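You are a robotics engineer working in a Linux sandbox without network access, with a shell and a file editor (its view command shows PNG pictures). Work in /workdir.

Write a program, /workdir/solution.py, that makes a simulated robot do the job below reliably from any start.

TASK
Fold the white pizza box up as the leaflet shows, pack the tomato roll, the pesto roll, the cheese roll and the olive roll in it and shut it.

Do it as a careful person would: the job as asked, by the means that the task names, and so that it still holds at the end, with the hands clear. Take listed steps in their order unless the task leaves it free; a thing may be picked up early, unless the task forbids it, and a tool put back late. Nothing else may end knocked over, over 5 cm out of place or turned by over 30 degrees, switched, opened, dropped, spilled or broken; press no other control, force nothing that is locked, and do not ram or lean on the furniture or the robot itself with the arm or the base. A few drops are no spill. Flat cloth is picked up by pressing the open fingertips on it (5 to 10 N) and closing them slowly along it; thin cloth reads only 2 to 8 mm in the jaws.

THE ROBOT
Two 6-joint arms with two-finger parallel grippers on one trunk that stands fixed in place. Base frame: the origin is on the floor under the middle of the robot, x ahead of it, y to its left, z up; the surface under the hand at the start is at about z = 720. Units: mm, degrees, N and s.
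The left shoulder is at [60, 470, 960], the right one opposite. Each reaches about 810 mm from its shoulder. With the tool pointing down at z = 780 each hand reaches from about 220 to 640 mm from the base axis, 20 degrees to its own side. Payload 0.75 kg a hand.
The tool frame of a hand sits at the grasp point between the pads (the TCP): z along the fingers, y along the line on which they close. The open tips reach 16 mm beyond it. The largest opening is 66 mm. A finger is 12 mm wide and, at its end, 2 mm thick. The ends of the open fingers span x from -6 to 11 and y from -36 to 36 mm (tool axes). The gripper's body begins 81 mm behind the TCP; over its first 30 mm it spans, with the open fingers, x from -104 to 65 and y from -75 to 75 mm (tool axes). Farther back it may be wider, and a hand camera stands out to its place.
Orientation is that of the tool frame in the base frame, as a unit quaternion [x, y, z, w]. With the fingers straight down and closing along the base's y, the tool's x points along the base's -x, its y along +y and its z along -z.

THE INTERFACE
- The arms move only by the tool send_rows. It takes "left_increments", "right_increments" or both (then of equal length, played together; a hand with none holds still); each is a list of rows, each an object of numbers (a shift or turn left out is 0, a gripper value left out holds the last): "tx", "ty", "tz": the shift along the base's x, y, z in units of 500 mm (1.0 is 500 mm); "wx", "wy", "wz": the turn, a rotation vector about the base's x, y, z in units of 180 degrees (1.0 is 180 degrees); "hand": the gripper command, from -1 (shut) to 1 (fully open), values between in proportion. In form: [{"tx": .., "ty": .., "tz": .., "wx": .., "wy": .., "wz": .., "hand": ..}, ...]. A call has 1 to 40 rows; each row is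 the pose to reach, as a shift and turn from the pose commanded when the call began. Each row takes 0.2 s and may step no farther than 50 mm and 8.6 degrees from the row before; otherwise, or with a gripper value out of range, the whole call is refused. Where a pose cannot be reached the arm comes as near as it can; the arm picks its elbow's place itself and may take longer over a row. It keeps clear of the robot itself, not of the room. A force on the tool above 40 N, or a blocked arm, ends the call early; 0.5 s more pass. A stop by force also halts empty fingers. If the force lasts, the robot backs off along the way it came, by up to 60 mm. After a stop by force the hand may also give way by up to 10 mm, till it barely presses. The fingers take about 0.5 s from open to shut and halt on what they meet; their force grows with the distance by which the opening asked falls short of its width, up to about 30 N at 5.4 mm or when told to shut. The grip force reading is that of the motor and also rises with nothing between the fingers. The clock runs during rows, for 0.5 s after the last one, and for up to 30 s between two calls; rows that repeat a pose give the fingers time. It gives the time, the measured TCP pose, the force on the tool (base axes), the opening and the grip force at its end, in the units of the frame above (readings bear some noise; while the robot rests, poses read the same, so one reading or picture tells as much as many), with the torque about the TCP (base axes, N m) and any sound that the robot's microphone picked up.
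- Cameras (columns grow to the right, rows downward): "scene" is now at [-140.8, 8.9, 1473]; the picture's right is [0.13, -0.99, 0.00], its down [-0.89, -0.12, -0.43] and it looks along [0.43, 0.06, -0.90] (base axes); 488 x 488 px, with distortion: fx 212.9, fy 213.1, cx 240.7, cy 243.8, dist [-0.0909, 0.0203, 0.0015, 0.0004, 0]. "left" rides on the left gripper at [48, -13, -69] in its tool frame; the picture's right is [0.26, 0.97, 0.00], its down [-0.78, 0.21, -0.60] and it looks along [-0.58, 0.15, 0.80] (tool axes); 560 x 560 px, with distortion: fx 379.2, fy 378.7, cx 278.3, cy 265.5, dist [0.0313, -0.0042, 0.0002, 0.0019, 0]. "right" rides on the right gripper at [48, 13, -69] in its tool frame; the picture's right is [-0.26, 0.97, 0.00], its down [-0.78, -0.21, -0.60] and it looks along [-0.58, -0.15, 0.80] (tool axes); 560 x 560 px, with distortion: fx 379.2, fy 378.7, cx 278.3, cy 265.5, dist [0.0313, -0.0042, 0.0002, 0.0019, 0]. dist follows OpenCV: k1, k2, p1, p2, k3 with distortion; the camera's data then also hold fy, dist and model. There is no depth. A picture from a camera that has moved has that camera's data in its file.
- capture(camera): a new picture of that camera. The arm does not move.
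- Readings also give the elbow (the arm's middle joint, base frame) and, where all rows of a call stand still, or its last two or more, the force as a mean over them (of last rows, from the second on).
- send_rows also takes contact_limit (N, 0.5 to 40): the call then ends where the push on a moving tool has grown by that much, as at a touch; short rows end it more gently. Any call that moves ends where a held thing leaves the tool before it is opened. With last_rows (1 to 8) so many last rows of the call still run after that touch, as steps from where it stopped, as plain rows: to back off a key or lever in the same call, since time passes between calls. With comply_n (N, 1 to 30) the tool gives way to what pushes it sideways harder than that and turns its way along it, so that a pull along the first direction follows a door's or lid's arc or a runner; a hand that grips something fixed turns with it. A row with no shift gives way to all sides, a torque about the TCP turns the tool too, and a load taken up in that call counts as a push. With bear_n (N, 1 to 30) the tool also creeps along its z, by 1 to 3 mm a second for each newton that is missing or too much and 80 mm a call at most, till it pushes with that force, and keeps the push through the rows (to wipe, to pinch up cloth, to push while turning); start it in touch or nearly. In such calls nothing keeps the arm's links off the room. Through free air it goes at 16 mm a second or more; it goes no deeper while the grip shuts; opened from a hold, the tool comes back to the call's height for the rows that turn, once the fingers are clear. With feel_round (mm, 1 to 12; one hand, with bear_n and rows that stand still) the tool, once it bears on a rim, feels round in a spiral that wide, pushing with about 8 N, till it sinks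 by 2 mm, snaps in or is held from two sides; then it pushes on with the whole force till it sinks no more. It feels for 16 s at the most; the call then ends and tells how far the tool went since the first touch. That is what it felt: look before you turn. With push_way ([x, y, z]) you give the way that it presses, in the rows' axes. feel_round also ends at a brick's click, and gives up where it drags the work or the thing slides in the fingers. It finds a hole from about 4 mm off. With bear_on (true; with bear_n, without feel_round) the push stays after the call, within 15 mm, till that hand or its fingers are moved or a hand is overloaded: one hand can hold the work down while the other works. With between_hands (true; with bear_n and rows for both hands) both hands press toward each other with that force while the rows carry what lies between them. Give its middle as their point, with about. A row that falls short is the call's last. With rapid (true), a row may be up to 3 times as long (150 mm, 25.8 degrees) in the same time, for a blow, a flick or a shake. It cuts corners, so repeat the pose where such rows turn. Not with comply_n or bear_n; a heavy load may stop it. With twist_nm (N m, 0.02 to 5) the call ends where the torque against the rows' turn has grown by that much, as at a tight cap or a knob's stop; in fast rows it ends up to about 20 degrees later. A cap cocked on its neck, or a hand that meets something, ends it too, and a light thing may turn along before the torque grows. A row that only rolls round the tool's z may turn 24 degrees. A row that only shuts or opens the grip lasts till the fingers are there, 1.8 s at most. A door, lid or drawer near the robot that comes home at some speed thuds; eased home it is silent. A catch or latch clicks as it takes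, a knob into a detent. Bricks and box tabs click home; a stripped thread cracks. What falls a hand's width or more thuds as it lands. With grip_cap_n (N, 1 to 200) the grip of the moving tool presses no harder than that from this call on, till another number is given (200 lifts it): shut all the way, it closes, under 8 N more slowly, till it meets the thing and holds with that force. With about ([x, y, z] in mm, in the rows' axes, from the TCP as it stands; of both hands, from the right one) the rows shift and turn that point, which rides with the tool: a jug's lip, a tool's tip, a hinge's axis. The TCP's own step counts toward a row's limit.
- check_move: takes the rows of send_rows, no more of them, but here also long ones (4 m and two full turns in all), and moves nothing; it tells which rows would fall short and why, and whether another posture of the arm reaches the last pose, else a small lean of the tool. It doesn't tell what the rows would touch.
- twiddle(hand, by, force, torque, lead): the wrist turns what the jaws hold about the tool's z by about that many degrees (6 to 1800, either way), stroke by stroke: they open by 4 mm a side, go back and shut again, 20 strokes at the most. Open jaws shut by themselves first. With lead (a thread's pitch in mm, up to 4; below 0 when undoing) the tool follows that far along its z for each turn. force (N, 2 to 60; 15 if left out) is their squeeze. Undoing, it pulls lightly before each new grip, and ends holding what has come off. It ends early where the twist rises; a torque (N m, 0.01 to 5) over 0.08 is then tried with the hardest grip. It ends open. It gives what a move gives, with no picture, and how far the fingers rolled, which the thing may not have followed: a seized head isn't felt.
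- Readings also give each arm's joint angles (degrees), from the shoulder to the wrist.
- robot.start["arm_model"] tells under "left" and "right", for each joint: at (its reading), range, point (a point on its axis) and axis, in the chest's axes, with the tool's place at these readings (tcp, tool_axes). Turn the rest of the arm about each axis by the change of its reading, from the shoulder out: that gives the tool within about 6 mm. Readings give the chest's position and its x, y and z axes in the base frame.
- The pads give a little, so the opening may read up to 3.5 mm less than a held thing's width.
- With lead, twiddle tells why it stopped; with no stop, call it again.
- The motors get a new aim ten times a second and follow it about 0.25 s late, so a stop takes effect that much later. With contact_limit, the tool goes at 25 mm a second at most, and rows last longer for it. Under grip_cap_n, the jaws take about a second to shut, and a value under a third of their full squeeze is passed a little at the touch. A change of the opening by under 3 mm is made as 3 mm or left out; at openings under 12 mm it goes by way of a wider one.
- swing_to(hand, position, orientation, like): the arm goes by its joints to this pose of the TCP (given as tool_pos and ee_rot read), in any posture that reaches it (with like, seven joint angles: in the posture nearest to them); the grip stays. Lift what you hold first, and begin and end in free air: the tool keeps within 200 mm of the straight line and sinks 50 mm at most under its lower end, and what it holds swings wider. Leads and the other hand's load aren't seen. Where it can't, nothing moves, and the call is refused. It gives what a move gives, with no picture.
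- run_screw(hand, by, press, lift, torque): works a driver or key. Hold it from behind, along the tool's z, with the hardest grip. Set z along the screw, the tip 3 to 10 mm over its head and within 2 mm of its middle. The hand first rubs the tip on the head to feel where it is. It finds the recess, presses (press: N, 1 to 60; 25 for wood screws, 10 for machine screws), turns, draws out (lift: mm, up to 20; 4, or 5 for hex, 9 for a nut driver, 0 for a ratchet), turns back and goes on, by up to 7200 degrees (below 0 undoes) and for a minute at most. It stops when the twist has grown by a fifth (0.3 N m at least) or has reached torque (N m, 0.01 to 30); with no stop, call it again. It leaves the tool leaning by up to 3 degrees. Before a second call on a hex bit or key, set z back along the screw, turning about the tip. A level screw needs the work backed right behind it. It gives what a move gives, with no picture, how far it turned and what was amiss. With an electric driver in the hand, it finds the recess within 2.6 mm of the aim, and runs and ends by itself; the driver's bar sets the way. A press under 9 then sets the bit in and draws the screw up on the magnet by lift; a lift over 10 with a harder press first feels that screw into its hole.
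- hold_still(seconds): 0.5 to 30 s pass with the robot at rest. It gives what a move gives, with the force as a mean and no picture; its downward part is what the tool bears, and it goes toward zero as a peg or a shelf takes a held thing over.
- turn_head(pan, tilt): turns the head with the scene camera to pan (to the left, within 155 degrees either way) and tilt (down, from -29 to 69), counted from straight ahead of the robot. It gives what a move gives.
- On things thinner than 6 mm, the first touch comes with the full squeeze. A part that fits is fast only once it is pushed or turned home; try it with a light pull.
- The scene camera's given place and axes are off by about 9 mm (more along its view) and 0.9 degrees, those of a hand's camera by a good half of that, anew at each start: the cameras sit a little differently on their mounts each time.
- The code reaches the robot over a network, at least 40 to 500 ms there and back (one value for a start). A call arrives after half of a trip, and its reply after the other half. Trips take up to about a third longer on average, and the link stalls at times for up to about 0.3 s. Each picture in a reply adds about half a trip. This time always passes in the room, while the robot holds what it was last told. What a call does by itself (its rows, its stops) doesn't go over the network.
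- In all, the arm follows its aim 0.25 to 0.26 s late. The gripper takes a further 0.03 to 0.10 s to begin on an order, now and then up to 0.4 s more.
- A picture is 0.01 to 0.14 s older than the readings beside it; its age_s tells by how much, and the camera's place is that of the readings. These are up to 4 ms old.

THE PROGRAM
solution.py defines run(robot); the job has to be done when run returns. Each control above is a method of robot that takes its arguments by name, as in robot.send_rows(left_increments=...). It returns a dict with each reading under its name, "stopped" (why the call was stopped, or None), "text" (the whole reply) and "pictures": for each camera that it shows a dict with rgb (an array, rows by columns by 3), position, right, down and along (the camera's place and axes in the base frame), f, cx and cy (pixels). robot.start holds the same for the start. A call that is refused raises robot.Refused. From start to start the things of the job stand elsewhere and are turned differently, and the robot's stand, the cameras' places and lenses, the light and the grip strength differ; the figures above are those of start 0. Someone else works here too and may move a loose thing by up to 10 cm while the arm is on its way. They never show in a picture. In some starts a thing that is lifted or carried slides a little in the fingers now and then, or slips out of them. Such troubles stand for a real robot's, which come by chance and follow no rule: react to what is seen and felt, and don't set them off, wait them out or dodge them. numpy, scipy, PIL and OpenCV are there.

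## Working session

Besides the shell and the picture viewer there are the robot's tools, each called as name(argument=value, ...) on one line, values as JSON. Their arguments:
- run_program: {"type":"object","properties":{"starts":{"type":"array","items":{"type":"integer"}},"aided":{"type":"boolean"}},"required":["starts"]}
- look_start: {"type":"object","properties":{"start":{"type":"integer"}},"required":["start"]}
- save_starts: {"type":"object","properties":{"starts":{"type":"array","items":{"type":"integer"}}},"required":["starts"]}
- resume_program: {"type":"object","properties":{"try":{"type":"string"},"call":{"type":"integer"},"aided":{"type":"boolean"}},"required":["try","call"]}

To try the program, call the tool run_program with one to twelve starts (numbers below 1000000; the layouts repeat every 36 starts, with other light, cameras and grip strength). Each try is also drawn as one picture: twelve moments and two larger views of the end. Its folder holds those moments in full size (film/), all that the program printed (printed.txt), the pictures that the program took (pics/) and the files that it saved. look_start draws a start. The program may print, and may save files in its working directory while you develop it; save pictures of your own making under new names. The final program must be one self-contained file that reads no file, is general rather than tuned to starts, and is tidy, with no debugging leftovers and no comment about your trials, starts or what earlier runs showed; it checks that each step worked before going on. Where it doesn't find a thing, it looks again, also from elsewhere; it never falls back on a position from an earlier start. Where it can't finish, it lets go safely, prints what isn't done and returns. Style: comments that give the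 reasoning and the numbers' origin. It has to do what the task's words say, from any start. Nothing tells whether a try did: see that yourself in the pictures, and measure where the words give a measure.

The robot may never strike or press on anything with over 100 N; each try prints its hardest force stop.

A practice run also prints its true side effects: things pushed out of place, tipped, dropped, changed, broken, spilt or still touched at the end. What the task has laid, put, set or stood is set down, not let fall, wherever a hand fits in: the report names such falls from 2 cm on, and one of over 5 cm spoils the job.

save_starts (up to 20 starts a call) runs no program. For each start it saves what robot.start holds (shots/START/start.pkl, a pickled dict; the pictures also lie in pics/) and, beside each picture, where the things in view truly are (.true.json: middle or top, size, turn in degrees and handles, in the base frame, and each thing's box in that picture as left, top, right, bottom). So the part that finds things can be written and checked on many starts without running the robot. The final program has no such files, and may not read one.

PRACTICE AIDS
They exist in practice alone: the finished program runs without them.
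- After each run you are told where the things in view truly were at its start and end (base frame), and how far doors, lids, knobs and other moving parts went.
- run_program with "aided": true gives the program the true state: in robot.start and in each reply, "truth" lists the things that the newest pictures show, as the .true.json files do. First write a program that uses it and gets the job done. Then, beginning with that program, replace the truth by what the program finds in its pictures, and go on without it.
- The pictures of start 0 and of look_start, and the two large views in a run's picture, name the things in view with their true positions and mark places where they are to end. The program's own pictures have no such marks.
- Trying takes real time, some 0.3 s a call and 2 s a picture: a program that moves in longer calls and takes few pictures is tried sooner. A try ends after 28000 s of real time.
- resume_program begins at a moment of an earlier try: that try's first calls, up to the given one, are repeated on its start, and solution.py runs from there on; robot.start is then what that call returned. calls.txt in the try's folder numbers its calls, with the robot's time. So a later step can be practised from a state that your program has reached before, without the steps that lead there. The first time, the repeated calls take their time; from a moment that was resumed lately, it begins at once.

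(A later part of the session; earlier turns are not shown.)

```bash
cd /workdir; python3 - <<'E'
import json,glob
for s in (0,9):
    T={}
    for f in glob.glob(f'shots/{s}/pics/*.true.json'):
        for t in json.load(open(f))['things']: T[t['name']]=t
    for k,t in T.items():
        t.pop('box',None); print(t)
E
cat > solution.py <<'E'
import numpy as np, cv2
from scipy.spatial.transform import Rotation as Rot
DOWN=np.array([[-1,0,0],[0,1,0],[0,0,-1.]])
def run(robot):
    last=robot.start
    cmd={h:(np.array(last[h+'_tool_pos']),Rot.from_quat(last[h+'_ee_rot']).as_matrix()) for h in ('left','right')}
    def go(h,p,R,g=1):
        p0,R0=cmd[h]; d=np.array(p)-p0; w=Rot.from_matrix(R@R0.T).as_rotvec(degrees=True)
        n=int(max(np.linalg.norm(d)/35,np.linalg.norm(w)/7,1))+1
        rows=[dict(zip(('tx','ty','tz','wx','wy','wz','hand'),map(float,[*(d*i/n/500),*(w*i/n/180),g]))) for i in list(range(1,n+1))+[n,n]]
        r=robot.send_rows(**{h+'_increments':rows}); cmd[h]=(np.array(p,float),R)
        print(r['text']); print(list(r.keys()), list(r['pictures']))
        return r
    E=lambda s,a:Rot.from_euler(s,a,degrees=True).as_matrix()
    go('right',[300,-300,1000],DOWN)
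    go('left',[480,220,900],E('y',-40)@DOWN); robot.capture(camera='left')
    go('left',[600,260,880],E('y',-40)@DOWN); robot.capture(camera='left')
    go('left',[600,160,880],E('y',-40)@DOWN); robot.capture(camera='left')
    go('left',[600,260,810],E('y',-45)@DOWN); robot.capture(camera='left')
    go('left',[600,160,810],E('y',-45)@DOWN); robot.capture(camera='left')
    go('left',[420,380,1000],E('y',30)@DOWN); robot.capture(camera='left')
    go('left',[420,560,900],E('y',30)@DOWN); robot.capture(camera='left')
    go('left',[420,260,900],E('y',30)@DOWN); robot.capture(camera='left')
    go('left',[420,260,900],E('y',30)@DOWN,-1); r=robot.capture(camera='left'); print(r['text'])
    r=robot.capture(camera='scene')
E
```

```text
{'name': 'white pizza box', 'centre': [465.0, 350.0, 721.0], 'size': [198.0, 188.0, 3.0], 'yaw': 6.0, 'tilt': 0, 'foot_top_z': [720.0, 723.0]}
{'name': 'tomato roll', 'centre': [543.0, -3.0, 742.0], 'size': [53.0, 53.0, 20.0], 'yaw': -38.0, 'tilt': 0, 'foot_top_z': [732.0, 752.0]}
{'name': 'white pizza box inside', 'top': [465.0, 351.0, 723.0], 'size': [171.0, 151.0], 'yaw': 6.0}
{'name': 'pesto roll', 'centre': [472.0, 52.0, 742.0], 'size': [53.0, 53.0, 20.0], 'yaw': 42.0, 'tilt': 0, 'foot_top_z': [732.0, 752.0]}
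{'name': 'cheese roll', 'centre': [484.0, -79.0, 742.0], 'size': [53.0, 53.0, 20.0], 'yaw': 122.0, 'tilt': 0, 'foot_top_z': [732.0, 752.0]}
{'name': 'olive roll', 'centre': [413.0, -23.0, 742.0], 'size': [53.0, 53.0, 20.0], 'yaw': -158.0, 'tilt': 0, 'foot_top_z': [732.0, 752.0]}
{'name': 'white pizza box back wall', 'centre': [453.0, 469.0, 721.0], 'moves': 'turns', 'axis': [0.99, 0.1, 0.0], 'pivot': [456.0, 443.0, 721.0], 'now': -0.0, 'shut_open': [90.0, 0.0]}
{'name': 'white pizza box left side', 'centre': [341.0, 337.0, 721.0], 'moves': 'turns', 'axis': [-0.1, 0.99, 0.0], 'pivot': [367.0, 340.0, 721.0], 'now': 0.0, 'shut_open': [90.0, 0.0]}
{'name': 'white pizza box left back ear', 'centre': [329.0, 456.0, 721.0], 'handles': [[337.0, 479.0, 721.0]], 'moves': 'turns', 'axis': [0.99, 0.1, 0.0], 'pivot': [332.0, 427.0, 721.0], 'now': 0.0, 'shut_open': [90.0, 0.0]}
{'name': 'white pizza box front wall', 'centre': [477.0, 230.0, 721.0], 'moves': 'turns', 'axis': [-0.99, -0.1, 0.0], 'pivot': [475.0, 256.0, 721.0], 'now': -0.0, 'shut_open': [90.0, 0.0]}
{'name': 'white pizza box right side', 'centre': [589.0, 362.0, 721.0], 'moves': 'turns', 'axis': [0.1, -0.99, 0.0], 'pivot': [564.0, 360.0, 721.0], 'now': 0.0, 'shut_open': [90.0, 0.0]}
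{'name': 'white pizza box right back ear', 'centre': [577.0, 481.0, 721.0], 'handles': [[571.0, 502.0, 721.0]], 'moves': 'turns', 'axis': [0.99, 0.1, 0.0], 'pivot': [581.0, 452.0, 721.0], 'now': 0.0, 'shut_open': [90.0, 0.0]}
{'name': 'white pizza box wall top', 'centre': [480.0, 202.0, 721.0], 'moves': 'turns', 'axis': [-0.99, -0.1, 0.0], 'pivot': [480.0, 205.0, 721.0], 'now': -0.0, 'shut_open': [90.0, 0.0]}
{'name': 'white pizza box left front ear', 'centre': [353.0, 218.0, 721.0], 'handles': [[366.0, 196.0, 721.0]], 'moves': 'turns', 'axis': [-0.99, -0.1, 0.0], 'pivot': [350.0, 247.0, 721.0], 'now': -0.0, 'shut_open': [90.0, 0.0]}
{'name': 'white pizza box lid', 'centre': [442.0, 583.0, 721.0], 'moves': 'turns', 'axis': [0.99, 0.1, 0.0], 'pivot': [451.0, 494.0, 721.0], 'now': 0.0, 'shut_open': [90.0, 0.0]}
{'name': 'white pizza box inner wall', 'centre': [483.0, 173.0, 721.0], 'handles': [[485.0, 156.0, 721.0]], 'moves': 'turns', 'axis': [-0.99, -0.1, 0.0], 'pivot': [480.0, 198.0, 721.0], 'now': -0.0, 'shut_open': [90.0, 0.0]}
{'name': 'white pizza box', 'centre': [447.0, 220.0, 721.0], 'size': [198.0, 188.0, 3.0], 'yaw': -1.0, 'tilt': 0, 'foot_top_z': [720.0, 723.0]}
{'name': 'tomato roll', 'centre': [313.0, -130.0, 742.0], 'size': [53.0, 53.0, 20.0], 'yaw': 95.0, 'tilt': 0, 'foot_top_z': [732.0, 752.0]}
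{'name': 'white pizza box inside', 'top': [447.0, 221.0, 723.0], 'size': [171.0, 151.0], 'yaw': -1.0}
{'name': 'pesto roll', 'centre': [321.0, -219.0, 742.0], 'size': [53.0, 53.0, 20.0], 'yaw': 175.0, 'tilt': 0, 'foot_top_z': [732.0, 752.0]}
{'name': 'cheese roll', 'centre': [409.0, -121.0, 742.0], 'size': [53.0, 53.0, 20.0], 'yaw': -105.0, 'tilt': 0, 'foot_top_z': [732.0, 752.0]}
{'name': 'olive roll', 'centre': [417.0, -211.0, 742.0], 'size': [53.0, 53.0, 20.0], 'yaw': -25.0, 'tilt': 0, 'foot_top_z': [732.0, 752.0]}
{'name': 'serving board', 'centre': [365.0, -170.0, 726.0], 'size': [190.0, 200.0, 12.0], 'yaw': 95.0, 'tilt': 0, 'foot_top_z': [720.0, 732.0]}
{'name': 'white pizza box left front ear', 'centre': [321.0, 101.0, 721.0], 'handles': [[331.0, 79.0, 721.0]], 'moves': 'turns', 'axis': [-1.0, 0.01, 0.0], 'pivot': [321.0, 131.0, 721.0], 'now': -0.0, 'shut_open': [90.0, 0.0]}
{'name': 'white pizza box wall top', 'centre': [445.0, 71.0, 721.0], 'moves': 'turns', 'axis': [-1.0, 0.01, 0.0], 'pivot': [445.0, 74.0, 721.0], 'now': -0.0, 'shut_open': [90.0, 0.0]}
{'name': 'white pizza box front wall', 'centre': [445.0, 100.0, 721.0], 'moves': 'turns', 'axis': [-1.0, 0.01, 0.0], 'pivot': [446.0, 125.0, 721.0], 'now': -0.0, 'shut_open': [90.0, 0.0]}
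{'name': 'white pizza box inner wall', 'centre': [445.0, 43.0, 721.0], 'handles': [[444.0, 25.0, 721.0]], 'moves': 'turns', 'axis': [-1.0, 0.01, 0.0], 'pivot': [445.0, 68.0, 721.0], 'now': -0.0, 'shut_open': [90.0, 0.0]}
{'name': 'white pizza box left side', 'centre': [323.0, 221.0, 721.0], 'moves': 'turns', 'axis': [0.01, 1.0, 0.0], 'pivot': [348.0, 221.0, 721.0], 'now': 0.0, 'shut_open': [90.0, 0.0]}
{'name': 'white pizza box right front ear', 'centre': [570.0, 98.0, 721.0], 'handles': [[565.0, 75.0, 721.0]], 'moves': 'turns', 'axis': [-1.0, 0.01, 0.0], 'pivot': [571.0, 127.0, 721.0], 'now': -0.0, 'shut_open': [90.0, 0.0]}
{'name': 'white pizza box right side', 'centre': [572.0, 218.0, 721.0], 'moves': 'turns', 'axis': [-0.01, -1.0, 0.0], 'pivot': [546.0, 218.0, 721.0], 'now': 0.0, 'shut_open': [90.0, 0.0]}
{'name': 'white pizza box left back ear', 'centre': [324.0, 341.0, 721.0], 'handles': [[335.0, 362.0, 721.0]], 'moves': 'turns', 'axis': [1.0, -0.01, 0.0], 'pivot': [323.0, 312.0, 721.0], 'now': 0.0, 'shut_open': [90.0, 0.0]}
{'name': 'teal gym shorts', 'centre': [709.0, -274.0, 754.0], 'corners': [[790.0, -398.0, 723.0], [764.0, -169.0, 721.0], [616.0, -200.0, 754.0], [671.0, -423.0, 722.0]], 'top_z': 835.0, 'own_corners': [[663.0, -264.0, 721.0], [672.0, -393.0, 721.0], [776.0, -393.0, 725.0], [802.0, -244.0, 722.0]], 'lies_open': 0.18, 'neck': [729.0, -350.0, 721.0]}
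```

run_program(starts=[0], aided=true)

```text
start 0: the program ran to its end; ended at 22 s after 20 calls; force stops 0; side effects: none; picture: runs/004_start0/film.png
truly, at the start (base frame, mm): white pizza box middle [465.0, 350.0, 721.0], turned 6.0 degrees; tomato roll middle [543.0, -3.0, 742.0], turned -38.0 degrees; white pizza box inside top [465.0, 351.0, 723.0], turned 6.0 degrees; pesto roll middle [472.0, 52.0, 742.0], turned 42.0 degrees; cheese roll middle [484.0, -79.0, 742.0], turned 122.0 degrees; olive roll middle [413.0, -23.0, 742.0], turned -158.0 degrees; white pizza box back wall middle [453.0, 469.0, 721.0], turned to -0.0 degrees (shut 90.0, open 0.0); white pizza box left side middle [341.0, 337.0, 721.0], turned to 0.0 degrees (shut 90.0, open 0.0); white pizza box left back ear middle [329.0, 456.0, 721.0], turned to 0.0 degrees (shut 90.0, open 0.0); white pizza box front wall middle [477.0, 230.0, 721.0], turned to -0.0 degrees (shut 90.0, open 0.0); white pizza box right side middle [589.0, 362.0, 721.0], turned to 0.0 degrees (shut 90.0, open 0.0); white pizza box right back ear middle [577.0, 481.0, 721.0], turned to 0.0 degrees (shut 90.0, open 0.0); white pizza box wall top middle [480.0, 202.0, 721.0], turned to -0.0 degrees (shut 90.0, open 0.0); white pizza box left front ear middle [353.0, 218.0, 721.0], turned to -0.0 degrees (shut 90.0, open 0.0); white pizza box lid middle [442.0, 583.0, 721.0], turned to 0.0 degrees (shut 90.0, open 0.0); white pizza box inner wall middle [483.0, 173.0, 721.0], turned to -0.0 degrees (shut 90.0, open 0.0)
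truly, at the end (base frame, mm): white pizza box middle [465.0, 350.0, 721.0], turned 6.0 degrees; tomato roll middle [543.0, -3.0, 742.0], turned -38.0 degrees; white pizza box inside top [465.0, 351.0, 723.0], turned 6.0 degrees; pesto roll middle [472.0, 52.0, 742.0], turned 42.0 degrees; cheese roll middle [484.0, -79.0, 742.0], turned 122.0 degrees; olive roll middle [413.0, -23.0, 742.0], turned -158.0 degrees; white pizza box front wall middle [477.0, 230.0, 721.0], turned to -0.0 degrees (shut 90.0, open 0.0); white pizza box left front ear middle [353.0, 218.0, 721.0], turned to -0.0 degrees (shut 90.0, open 0.0); white pizza box wall top middle [480.0, 202.0, 721.0], turned to -0.0 degrees (shut 90.0, open 0.0); white pizza box left side middle [341.0, 337.0, 721.0], turned to 0.0 degrees (shut 90.0, open 0.0); white pizza box inner wall middle [483.0, 173.0, 721.0], turned to -0.0 degrees (shut 90.0, open 0.0); white pizza box right front ear middle [601.0, 243.0, 721.0], turned to -0.0 degrees (shut 90.0, open 0.0); white pizza box right side middle [589.0, 362.0, 721.0], turned to 0.0 degrees (shut 90.0, open 0.0); white pizza box back wall middle [453.0, 469.0, 721.0], turned to -0.0 degrees (shut 90.0, open 0.0); white pizza box left back ear middle [329.0, 456.0, 721.0], turned to 0.0 degrees (shut 90.0, open 0.0); white pizza box right back ear middle [577.0, 481.0, 721.0], turned to 0.0 degrees (shut 90.0, open 0.0)
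truly, parts that move: white pizza box back wall turns from 90 (shut) to 0 (open) degrees: -0 at the start, -0 to -0 on the way, -0 at the end; white pizza box left side turns from 90 (shut) to 0 (open) degrees: 0 at the start, 0 to 0 on the way, 0 at the end; white pizza box left back ear turns from 90 (shut) to 0 (open) degrees: 0 at the start, 0 to 0 on the way, 0 at the end; white pizza box front wall turns from 90 (shut) to 0 (open) degrees: -0 at the start, -0 to -0 on the way, -0 at the end; white pizza box right side turns from 90 (shut) to 0 (open) degrees: 0 at the start, 0 to 0 on the way, 0 at the end; white pizza box right back ear turns from 90 (shut) to 0 (open) degrees: 0 at the start, 0 to 0 on the way, 0 at the end; white pizza box wall top turns from 90 (shut) to 0 (open) degrees: -0 at the start, -0 to -0 on the way, -0 at the end; white pizza box left front ear turns from 90 (shut) to 0 (open) degrees: -0 at the start, -0 to -0 on the way, -0 at the end
e: 0.0
left_joint angles: [24.5, 34.6, 0.0, 74.3, 11.8, 98.4, 23.6]
left_elbow: [259.9, 378.9, 1173.1]
right_tool_pos: [300.7, -300.6, 1002.1]
right_ee_rot: [0.002, 1.0, 0.001, -0.007]
right_contact_force: [10.4, 8.3, 5.0]
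right_mean force: [10.53, 8.69, 4.36]
right_wrist_torque: [-0.26, 0.21, 0.0]
right_opening: 66.1
right_grasp_force: 0.1
right_joint angles: [34.7, -10.6, 0.0, 112.9, 0.6, 78.3, 34.7]
right_elbow: [63.1, -468.1, 1266.0]
left joints allow a turn about the tool's z of: [190.0, -150.0]
chest position: [0.2, 0.1, 960.0]
chest axes: [[1.0, 0.0, 0.0], [0.0, 1.0, 0.0], [0.0, 0.0, 1.0]]
head pan, tilt: [7.7, 64.5]
['stopped', 'text', 'clock', 'left_tool_pos', 'left_ee_rot', 'left_contact_force', 'left_mean force', 'left_wrist_torque', 'left_opening', 'left_grasp_force', 'left_joint angles', 'left_elbow', 'right_tool_pos', 'right_ee_rot', 'right_contact_force', 'right_mean force', 'right_wrist_torque', 'right_opening', 'right_grasp_force', 'right_joint angles', 'right_elbow', "left joints allow a turn about the tool's z of", 'chest position', 'chest axes', 'head pan, tilt', 'truth', 'pictures'] []
clock: 21.9
left_tool_pos: [419.6, 262.2, 902.7]
left_ee_rot: [-0.002, 0.967, 0.003, -0.255]
left_contact_force: [-18.3, 9.1, -0.8]
left_mean force: [-18.76, 9.05, -1.36]
left_wrist_torque: [-0.04, -0.39, 0.03]
left_opening: 0.0
left_grasp_force: 23.6
left_joint angles: [24.5, 34.7, 0.0, 74.0, 11.8, 98.6, 23.6]
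left_elbow: [259.9, 378.9, 1173.1]
right_tool_pos: [300.7, -300.6, 1002.0]
right_ee_rot: [0.002, 1.0, 0.001, -0.007]
right_contact_force: [9.9, 8.3, 4.4]
right_mean force: [10.45, 8.39, 4.39]
right_wrist_torque: [-0.25, 0.26, -0.02]
right_opening: 66.1
right_grasp_force: 0.1
right_joint angles: [34.7, -10.6, 0.0, 112.9, 0.6, 78.3, 34.7]
right_elbow: [63.1, -468.1, 1266.0]
left joints allow a turn about the tool's z of: [190.0, -150.0]
chest position: [0.2, 0.1, 960.0]
chest axes: [[1.0, 0.0, 0.0], [0.0, 1.0, 0.0], [0.0, 0.0, 1.0]]
head pan, tilt: [7.7, 64.5]
['stopped', 'text', 'clock', 'left_tool_pos', 'left_ee_rot', 'left_contact_force', 'left_mean force', 'left_wrist_torque', 'left_opening', 'left_grasp_force', 'left_joint angles', 'left_elbow', 'right_tool_pos', 'right_ee_rot', 'right_contact_force', 'right_mean force', 'right_wrist_torque', 'right_opening', 'right_grasp_force', 'right_joint angles', 'right_elbow', "left joints allow a turn about the tool's z of", 'chest position', 'chest axes', 'head pan, tilt', 'truth', 'pictures'] []
taken
```

```bash
cd /workdir; ls -R runs/004_start0; cat runs/004_start0/calls.txt | cut -c1-300; python3 - <<'E'
import cv2,glob,numpy as np
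fs=sorted(glob.glob('runs/004_start0/pics/*left.png'))
print(fs)
ims=[cv2.rotate(cv2.imread(f),cv2.ROTATE_180) for f in fs]
ims=ims[-9:]
cv2.imwrite('v/a.png',np.vstack([np.hstack(ims[r*3:r*3+3]) for r in range(3)]))
E
```

```text
runs/004_start0:
calls.txt
film
film.png
pics
printed.txt
solution.py

runs/004_start0/film:
00_0s.png
01_0s.png
02_6s.png
03_6s.png
04_11s.png
05_11s.png
06_17s.png
07_17s.png
08_22s.png
09_22s.png
10_22s.png
11_22s.png

runs/004_start0/pics:
000_left.json
000_left.png
000_right.json
000_right.png
000_scene.json
000_scene.png
003_left.json
003_left.png
006_left.json
006_left.png
008_left.json
008_left.png
010_left.json
010_left.png
013_left.json
013_left.png
015_left.json
015_left.png
018_left.json
018_left.png
020_left.json
020_left.png
022_left.json
022_left.png
023_scene.json
023_scene.png
1 2.4 s send_rows
2 4.5 s send_rows
3 4.6 s capture
4 6.4 s send_rows
5 6.4 s capture
6 8.0 s send_rows
7 8.1 s capture
8 9.8 s send_rows
9 9.9 s capture
10 11.5 s send_rows
11 11.5 s capture
12 14.7 s send_rows
13 14.8 s capture
14 17.0 s send_rows
15 17.0 s capture
16 19.8 s send_rows
17 20.1 s capture
18 21.9 s send_rows
19 21.9 s capture
20 22.0 s capture
['runs/004_start0/pics/000_left.png', 'runs/004_start0/pics/003_left.png', 'runs/004_start0/pics/006_left.png', 'runs/004_start0/pics/008_left.png', 'runs/004_start0/pics/010_left.png', 'runs/004_start0/pics/013_left.png', 'runs/004_start0/pics/015_left.png', 'runs/004_start0/pics/018_left.png', 'runs/004_start0/pics/020_left.png', 'runs/004_start0/pics/022_left.png']
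```

View /workdir/v/a.png

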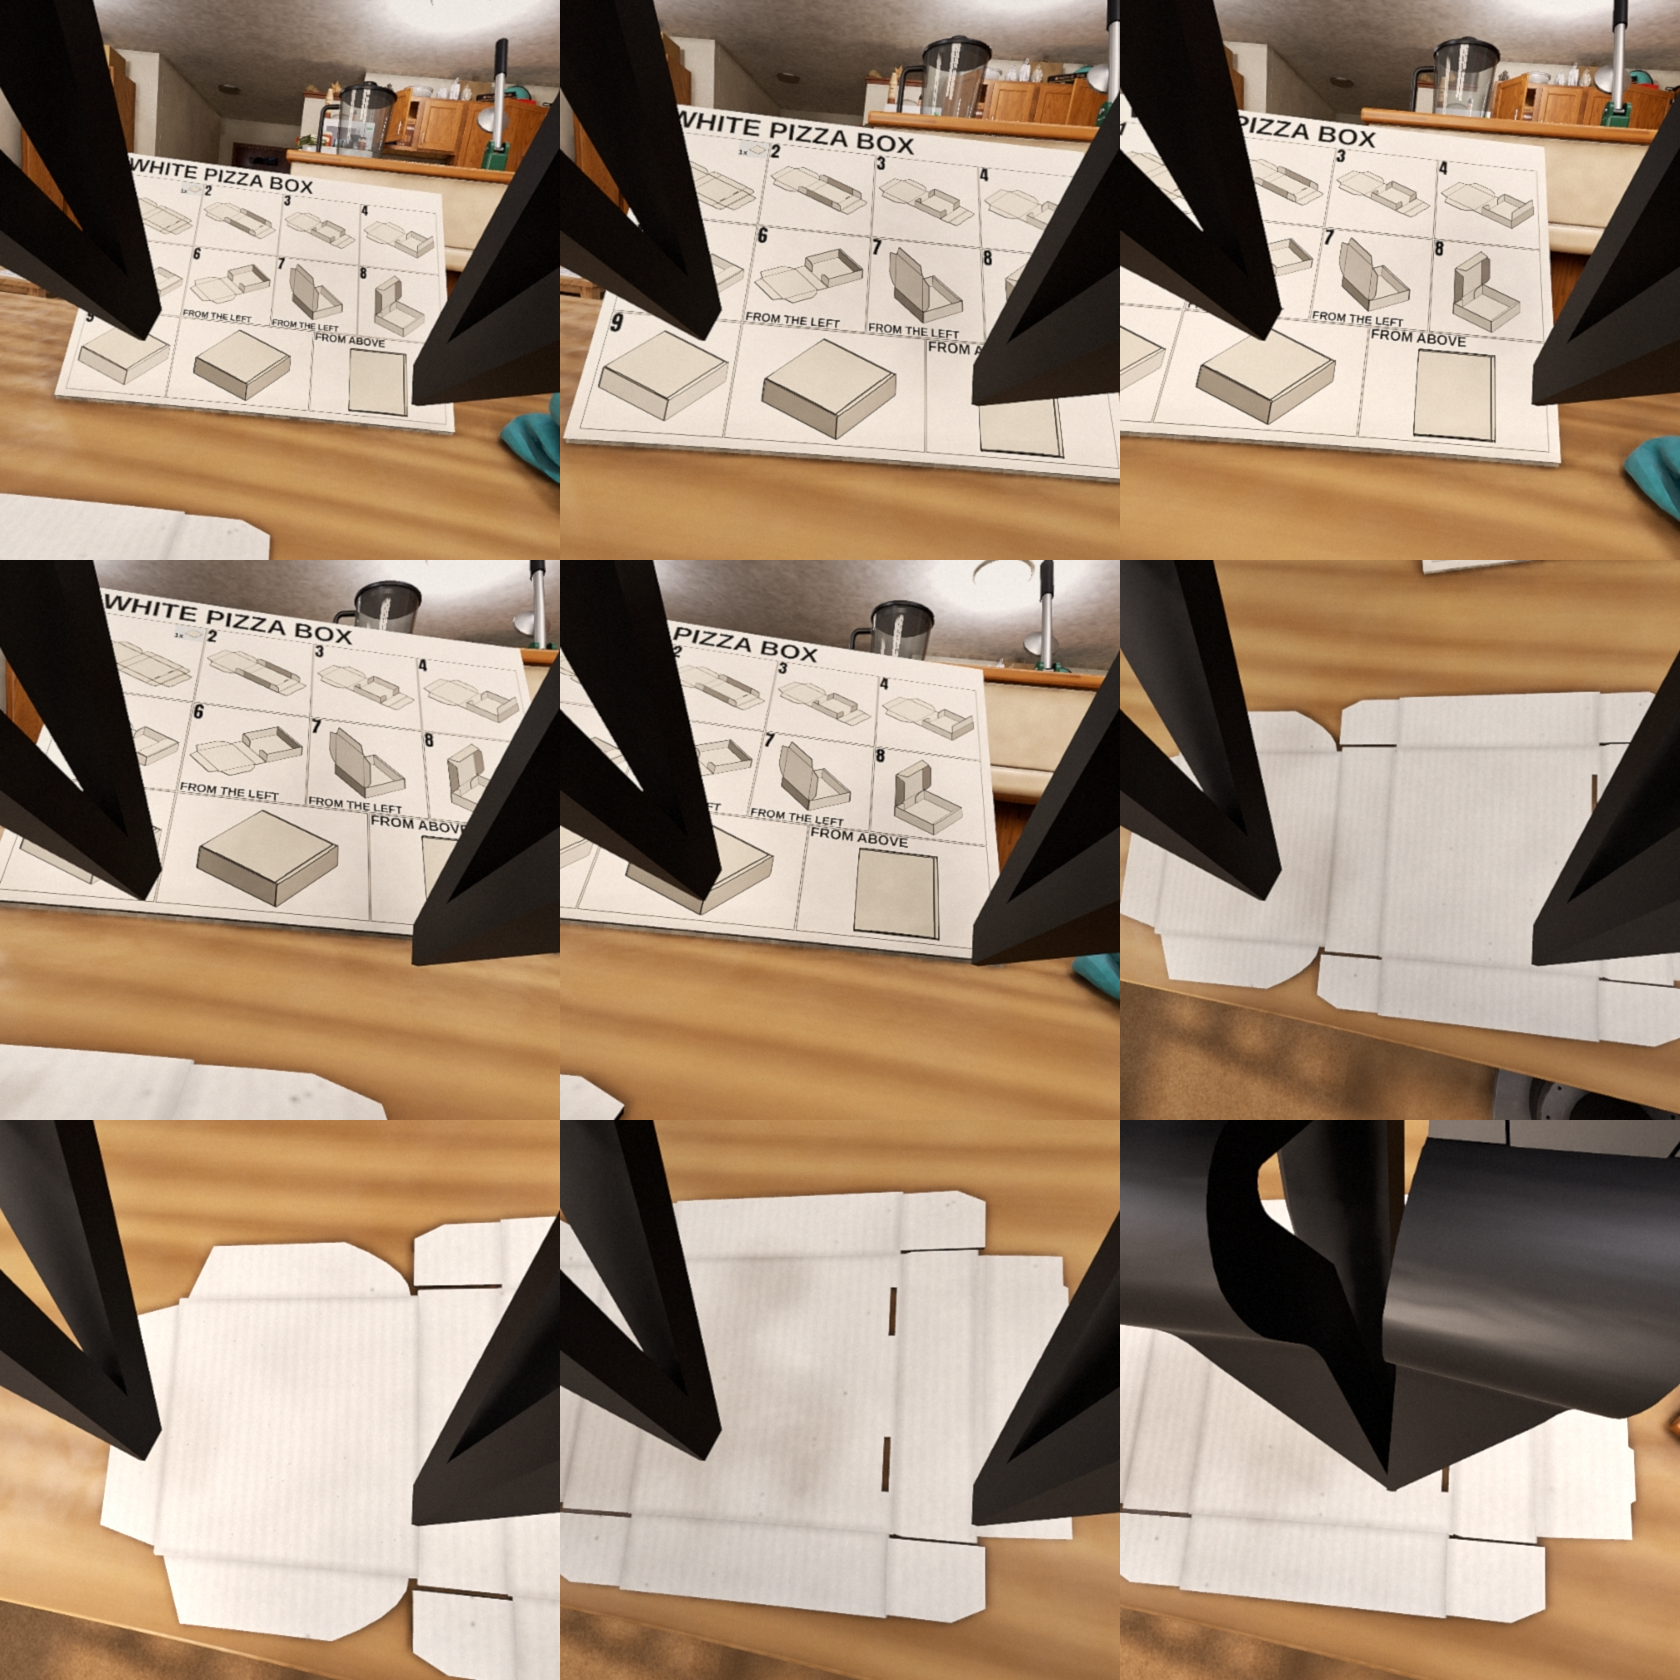

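View /workdir/runs/004_start0/film.png

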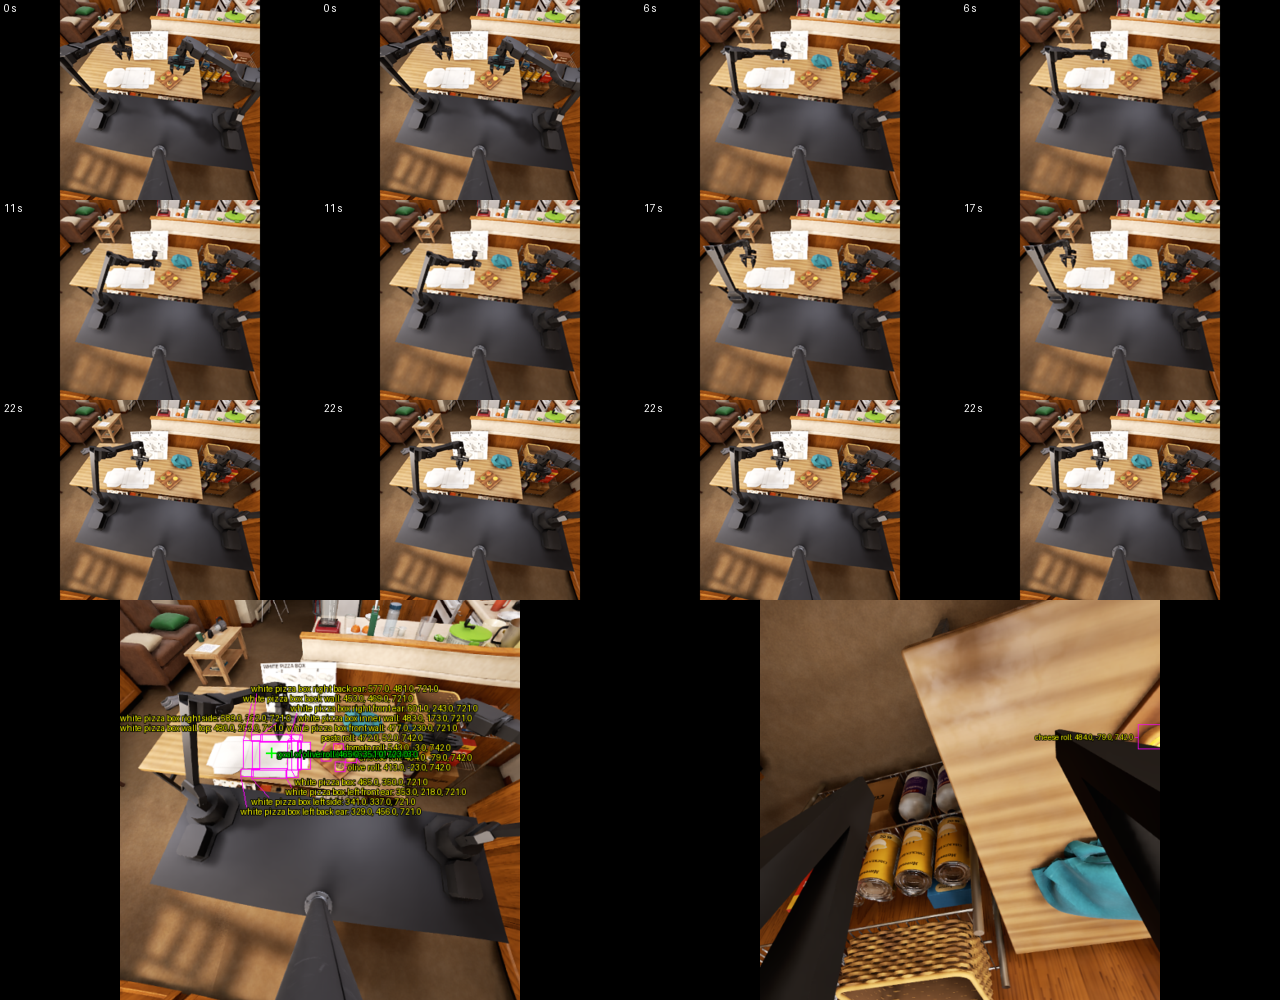

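```bash
cd /workdir; python3 - <<'E'
import cv2,glob,numpy as np
a=cv2.rotate(cv2.imread('runs/004_start0/pics/010_left.png'),cv2.ROTATE_180)[50:360,100:560]
b=cv2.rotate(cv2.imread('runs/004_start0/pics/013_left.png'),cv2.ROTATE_180)[80:390,50:510]
cv2.imwrite('v/a.png',cv2.resize(np.vstack([a,b]),None,fx=3,fy=3,interpolation=cv2.INTER_CUBIC))
E
head -c 2500 runs/004_start0/printed.txt
```

```text
clock: 2.4
left_tool_pos: [437.9, 375.2, 989.4]
left_ee_rot: [0.001, 1.0, 0.002, -0.006]
left_contact_force: [1.7, -1.0, 0.7]
left_mean force: [1.56, -1.02, 0.74]
left_wrist_torque: [0.09, 0.03, 0.0]
left_opening: 66.1
left_grasp_force: 0.1
left_joint angles: [14.1, 7.5, 0.0, 94.1, 0.0, 79.2, 14.0]
left_elbow: [154.9, 446.1, 1250.1]
right_tool_pos: [300.7, -300.6, 1002.0]
right_ee_rot: [0.002, 1.0, 0.001, -0.007]
right_contact_force: [9.8, 8.6, 4.4]
right_mean force: [10.57, 7.93, 4.47]
right_wrist_torque: [-0.28, 0.26, -0.01]
right_opening: 66.1
right_grasp_force: 0.1
right_joint angles: [34.7, -10.6, 0.0, 112.9, 0.6, 78.3, 34.7]
right_elbow: [63.1, -468.1, 1266.0]
right joints allow a turn about the tool's z of: [140.0, -210.0]
chest position: [0.2, 0.1, 960.0]
chest axes: [[1.0, 0.0, 0.0], [0.0, 1.0, 0.0], [0.0, 0.0, 1.0]]
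head pan, tilt: [7.7, 64.5]
['stopped', 'text', 'clock', 'left_tool_pos', 'left_ee_rot', 'left_contact_force', 'left_mean force', 'left_wrist_torque', 'left_opening', 'left_grasp_force', 'left_joint angles', 'left_elbow', 'right_tool_pos', 'right_ee_rot', 'right_contact_force', 'right_mean force', 'right_wrist_torque', 'right_opening', 'right_grasp_force', 'right_joint angles', 'right_elbow', "right joints allow a turn about the tool's z of", 'chest position', 'chest axes', 'head pan, tilt', 'truth', 'pictures'] []
clock: 4.5
left_tool_pos: [482.6, 222.1, 906.6]
left_ee_rot: [-0.002, 0.938, -0.001, 0.347]
left_contact_force: [0.8, -0.6, 5.3]
left_mean force: [1.67, -1.41, 5.27]
left_wrist_torque: [0.18, 0.14, 0.25]
left_opening: 66.1
left_grasp_force: 0.1
left_joint angles: [40.2, 15.8, 0.0, 109.7, -51.8, 32.3, 80.0]
left_elbow: [166.0, 380.0, 1231.9]
right_tool_pos: [300.7, -300.6, 1002.1]
right_ee_rot: [0.002, 1.0, 0.001, -0.007]
right_contact_force: [9.6, 8.1, 5.0]
right_mean force: [10.65, 8.44, 4.97]
right_wrist_torque: [-0.32, 0.28, 0.01]
right_opening: 66.1
right_grasp_force: 0.0
right_joint angles: [34.7, -10.6, 0.0, 112.9, 0.6, 78.3, 34.7]
right_elbow: [63.1, -468.1, 1266.0]
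left joints allow a turn about the tool's z of: [250.0, -90.0]
chest position: [0.2, 0.1, 960.0]
chest axes: [[1.0, 0.0, 0.0], [0.0, 1.0, 0.0], [0.0, 0.0, 1.0]]
head pan, tilt: [7.7, 64.5]
['stopped', 'text', 'clock', 'left_tool_pos', 'left_ee_rot', 'left_contact_force', 'left_mean force', 'left_wrist_torque', 'left_opening', 'left_grasp_force', 'left_joint angles', 'left_elbow', 'right_tool_pos', 'right_ee_rot', 'right_contact_force', 'right_mean force',
```

View /workdir/v/a.png

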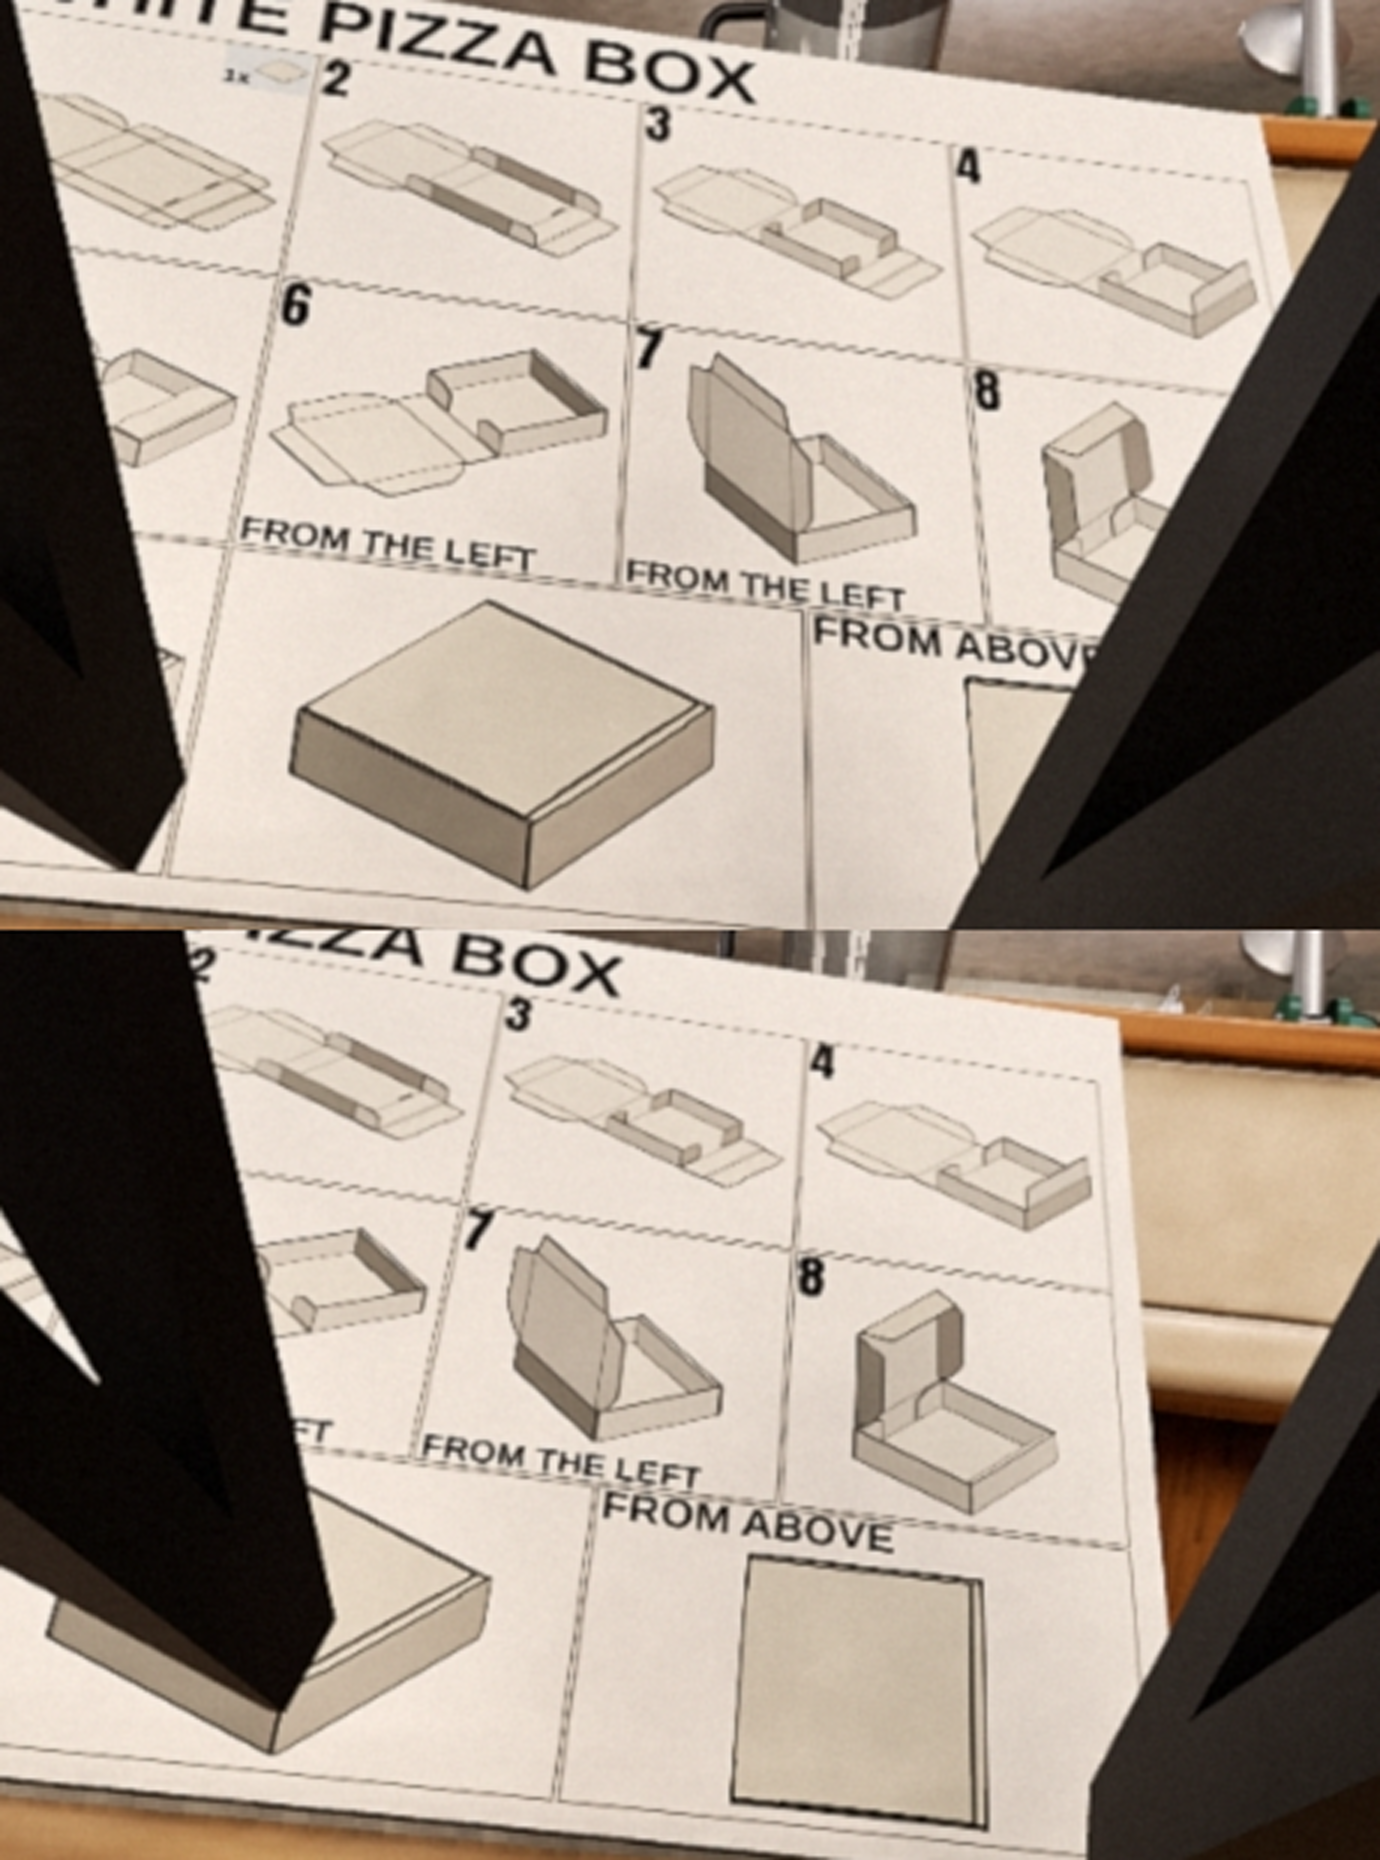

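```bash
mkdir -p /workdir/dev; cd /workdir; cat > dev/kin.py <<'E'
import numpy as np
from scipy.spatial.transform import Rotation as Rot
DOWN=np.array([[-1,0,0],[0,1,0],[0,0,-1.]])
def rx(a): a=np.radians(a);c,s=np.cos(a),np.sin(a);return np.array([[1,0,0],[0,c,-s],[0,s,c]])
def ry(a): a=np.radians(a);c,s=np.cos(a),np.sin(a);return np.array([[c,0,s],[0,1,0],[-s,0,c]])
def rz(a): a=np.radians(a);c,s=np.cos(a),np.sin(a);return np.array([[c,-s,0],[s,c,0],[0,0,1]])
UP,OFF,FORE,HAND=305.94,11.31,300.,200.
SH={'left':np.array([60,470,960.]),'right':np.array([60,-470,960.])}
SG={'left':-1,'right':1}
def q6(r,h):
    q=r[h+'_joint angles']; return np.array([q[0],q[1],q[3],q[4],q[5],q[6]])
def frames(h,q):
    s=SG[h]
    R1=rz(s*q[0]); R2=R1@ry(q[1]); e=SH[h]+R1@ry(q[1]+OFF)@[0,0,UP]
    R3=R2@ry(q[2]); w=e+R3@[0,0,FORE]
    R4=R3@rz(s*q[3]); R5=R4@ry(q[4]); R6=R5@rz(s*q[5])
    p=w+R6@[0,0,HAND]
    axes=np.array([[0,0,s],R1[:,1],R1[:,1],s*R3[:,2],R4[:,1],s*R5[:,2]])
    pts=np.array([SH[h],SH[h],e,w,w,w])
    return p,R6,axes,pts
def fk(h,q): return frames(h,q)[:2]
def ik(h,p,R,near=None):
    s=SG[h]; w=np.asarray(p)-R[:,2]*HAND-SH[h]
    a=np.degrees(np.arctan2(w[1],w[0])); r=np.hypot(w[0],w[1]); d=np.hypot(r,w[2])
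    c=(d*d-UP*UP-FORE*FORE)/(2*UP*FORE)
    if abs(c)>1: return None
    b=np.arccos(c); t=np.degrees(np.arctan2(r,w[2])-np.arctan2(FORE*np.sin(b),UP+FORE*c))
    q2=t-OFF; q3=np.degrees(b)+OFF
    M=(rz(a)@ry(q2+q3)).T@R
    sols=[]
    for f in (1,-1):
        q5=f*np.degrees(np.arccos(np.clip(M[2,2],-1,1)))
        q4=np.degrees(np.arctan2(f*M[1,2],f*M[0,2])); q7=np.degrees(np.arctan2(f*M[2,1],-f*M[2,0]))
        sols.append(np.array([s*a,q2,q3,s*q4,q5,s*q7]))
    if near is None: return sols[0]
    for x in sols:
        x[[3,5]]=near[[3,5]]+(x[[3,5]]-near[[3,5]]+180)%360-180
    return min(sols,key=lambda x:np.abs(x-near).sum())
E
python3 - <<'E'
import sys;sys.path.insert(0,'dev')
from kin import *
import re,pickle
t=open('runs/004_start0/printed.txt').read()
g=lambda k:[np.array(eval(x)) for x in re.findall(k+r': (\[.*\])',t)]
np.set_printoptions(precision=2,suppress=True,linewidth=150)
C=[([437.9,375.4,989.4],0),([480,220,900],-40),([600,260,880],-40),([600,160,880],-40),([600,260,810],-45),([600,160,810],-45),([420,380,1000],30),([420,560,900],30),([420,260,900],30),([420,260,900],30)]
for (c,a),p,o,q,f in zip(C,g('left_tool_pos'),g('left_ee_rot'),g('left_joint angles'),g('left_contact_force')):
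    q=q[[0,1,3,4,5,6]];P,R=fk('left',q)
    print(P-p,Rot.from_matrix(R@Rot.from_quat(o).as_matrix().T).as_rotvec(degrees=True),'err',p-c,'dq',q-ik('left',c,ry(a)@DOWN,q),f)
d=pickle.load(open('shots/0/start.pkl','rb'))
P,R=fk('right',q6(d,'right'));print(P-d['right_tool_pos'],R)
E
```

```text
[ 0.08 -0.14 -0.1 ] [-0.03  0.09  0.01] err [ 0.  -0.2  0. ] dq [ 0.05  0.55 -0.71  0.    0.96 -0.05] [ 1.7 -1.   0.7]
[ 0.45  0.35 -0.46] [0.05 0.06 0.02] err [2.6 2.1 6.6] dq [-0.42 -0.59 -0.22  0.08  0.16 -0.49] [ 0.8 -0.6  5.3]
[ 0.21 -0.35 -0.66] [ 0.05  0.   -0.11] err [-4.9  3.3 -0.9] dq [-0.04 -0.67  1.43 -0.64 -0.36  0.46] [-14.9   6.4   2.5]
[ 0.7  -0.42 -0.37] [-0.15 -0.02  0.04] err [-1.3  4.6 -2.3] dq [-0.3  -0.31  1.13 -0.57 -0.72  0.22] [-15.9  13.    0.9]
[ 0.85  0.17 -0.66] [0.07 0.07 0.15] err [ -4.7   1.7 -15.2] dq [ 0.02  1.57  0.27 -1.87 -0.15  1.47] [11.5 -8.3 -7.9]
[ 0.49  0.12 -0.85] [ 0.04  0.1  -0.02] err [-2.7  4.8 -1.6] dq [-0.27 -0.49  1.59 -1.68 -0.72  1.44] [-15.4  13.4   5.7]
[ 0.34 -0.24 -0.34] [ 0.02  0.02 -0.02] err [  1.4  -0.5 -10.8] dq [ 0.13  1.93 -0.33 -0.13  0.17  0.38] [-2.  -0.2 -9.1]
[-0.4   0.45 -0.76] [-0.03  0.12 -0.04] err [ 1.5 -3.9  4.8] dq [ 0.27 -0.67  0.04  0.53  0.01  0.34] [2.  0.  5.2]
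[ 0.01 -0.56 -0.67] [-0.1   0.13  0.  ] err [-0.8  2.4  2.6] dq [-0.04 -0.59  0.54 -0.32 -0.17  0.19] [-18.4   8.6  -0.8]
[ 0.25 -0.63 -0.16] [-0.11  0.13 -0.04] err [-0.4  2.2  2.7] dq [-0.04 -0.49  0.24 -0.32  0.03  0.19] [-18.3   9.1  -0.8]
[-0.06  0.18 -0.43] [[-1.   -0.   -0.01]
 [-0.    1.   -0.02]
 [ 0.01 -0.02 -1.  ]]
```

```bash
cd /workdir; cat > dev/e2.py <<'E'
import pickle,os
def run(robot):
    print(os.getcwd(), os.path.exists('/workdir/dev/kin.py'))
    last=robot.start; LOG=[]
    cmd={h:(np.array(last[h+'_tool_pos']),Rot.from_quat(last[h+'_ee_rot']).as_matrix()) for h in ('left','right')}
    def go(h,p,R,g=1,speed=35):
        p0,R0=cmd[h]; d=np.array(p)-p0; w=Rot.from_matrix(R@R0.T).as_rotvec(degrees=True)
        n=int(max(np.linalg.norm(d)/speed,np.linalg.norm(w)/(speed/5),1))+1
        rows=[dict(zip(('tx','ty','tz','wx','wy','wz','hand'),map(float,[*(d*i/n/500),*(w*i/n/180),g]))) for i in list(range(1,n+1))+[n,n]]
        r=robot.send_rows(**{h+'_increments':rows}); cmd[h]=(np.array(p,float),R)
        LOG.append(('go',h,cmd[h],{k:v for k,v in r.items() if k!='pictures'}))
        return r
    def cap(c):
        r=robot.capture(camera=c); LOG.append(('cap',c,None,r))
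    rng=np.random.default_rng(1)
    go('right',[300,-300,1000],DOWN)
    for i in range(24):
        R=rz(rng.uniform(-100,100))@ry(rng.uniform(-10,40))@rx(rng.uniform(-25,25))@DOWN
        cam=R@np.array([48,-13,-69.]); al=R@np.array([-.58,.15,.8]); z=rng.uniform(800,900)
        tgt=np.array([465+rng.uniform(-50,50),350+rng.uniform(-90,130),723])
        c=tgt-al*((z+cam[2]-723)/-al[2]); p=c-cam
        q=ik('left',p,R)
        if q is None or q[2]<25 or abs(q[4])>120: continue
        go('left',p,R); cap('left')
        if i%3==0:
            for d in ([0,0,3],[0,0,3],[0,0,3],[0,0,3],[0,0,3],[0,0,-3],[0,0,-3],[0,0,-3],[0,0,-3],[0,0,-3],[0,0,-3],[0,0,-3]):
                d=np.roll(d,(i//3)%3); p=p+d; go('left',p,R)
    R=ry(30)@DOWN
    for g in (1,.5,0,-.5,-.8,-1):
        go('left',[440,350,790],R,g); cap('left')
    for a in (-40,-90):
        go('left',[440,350,900],rz(a)@DOWN,1)
    robot.turn_head(pan=30,tilt=45); cap('scene')
    pickle.dump(LOG,open('log.pkl','wb'))
E
cat dev/kin.py dev/e2.py > solution.py
```

```text
(no output)
```

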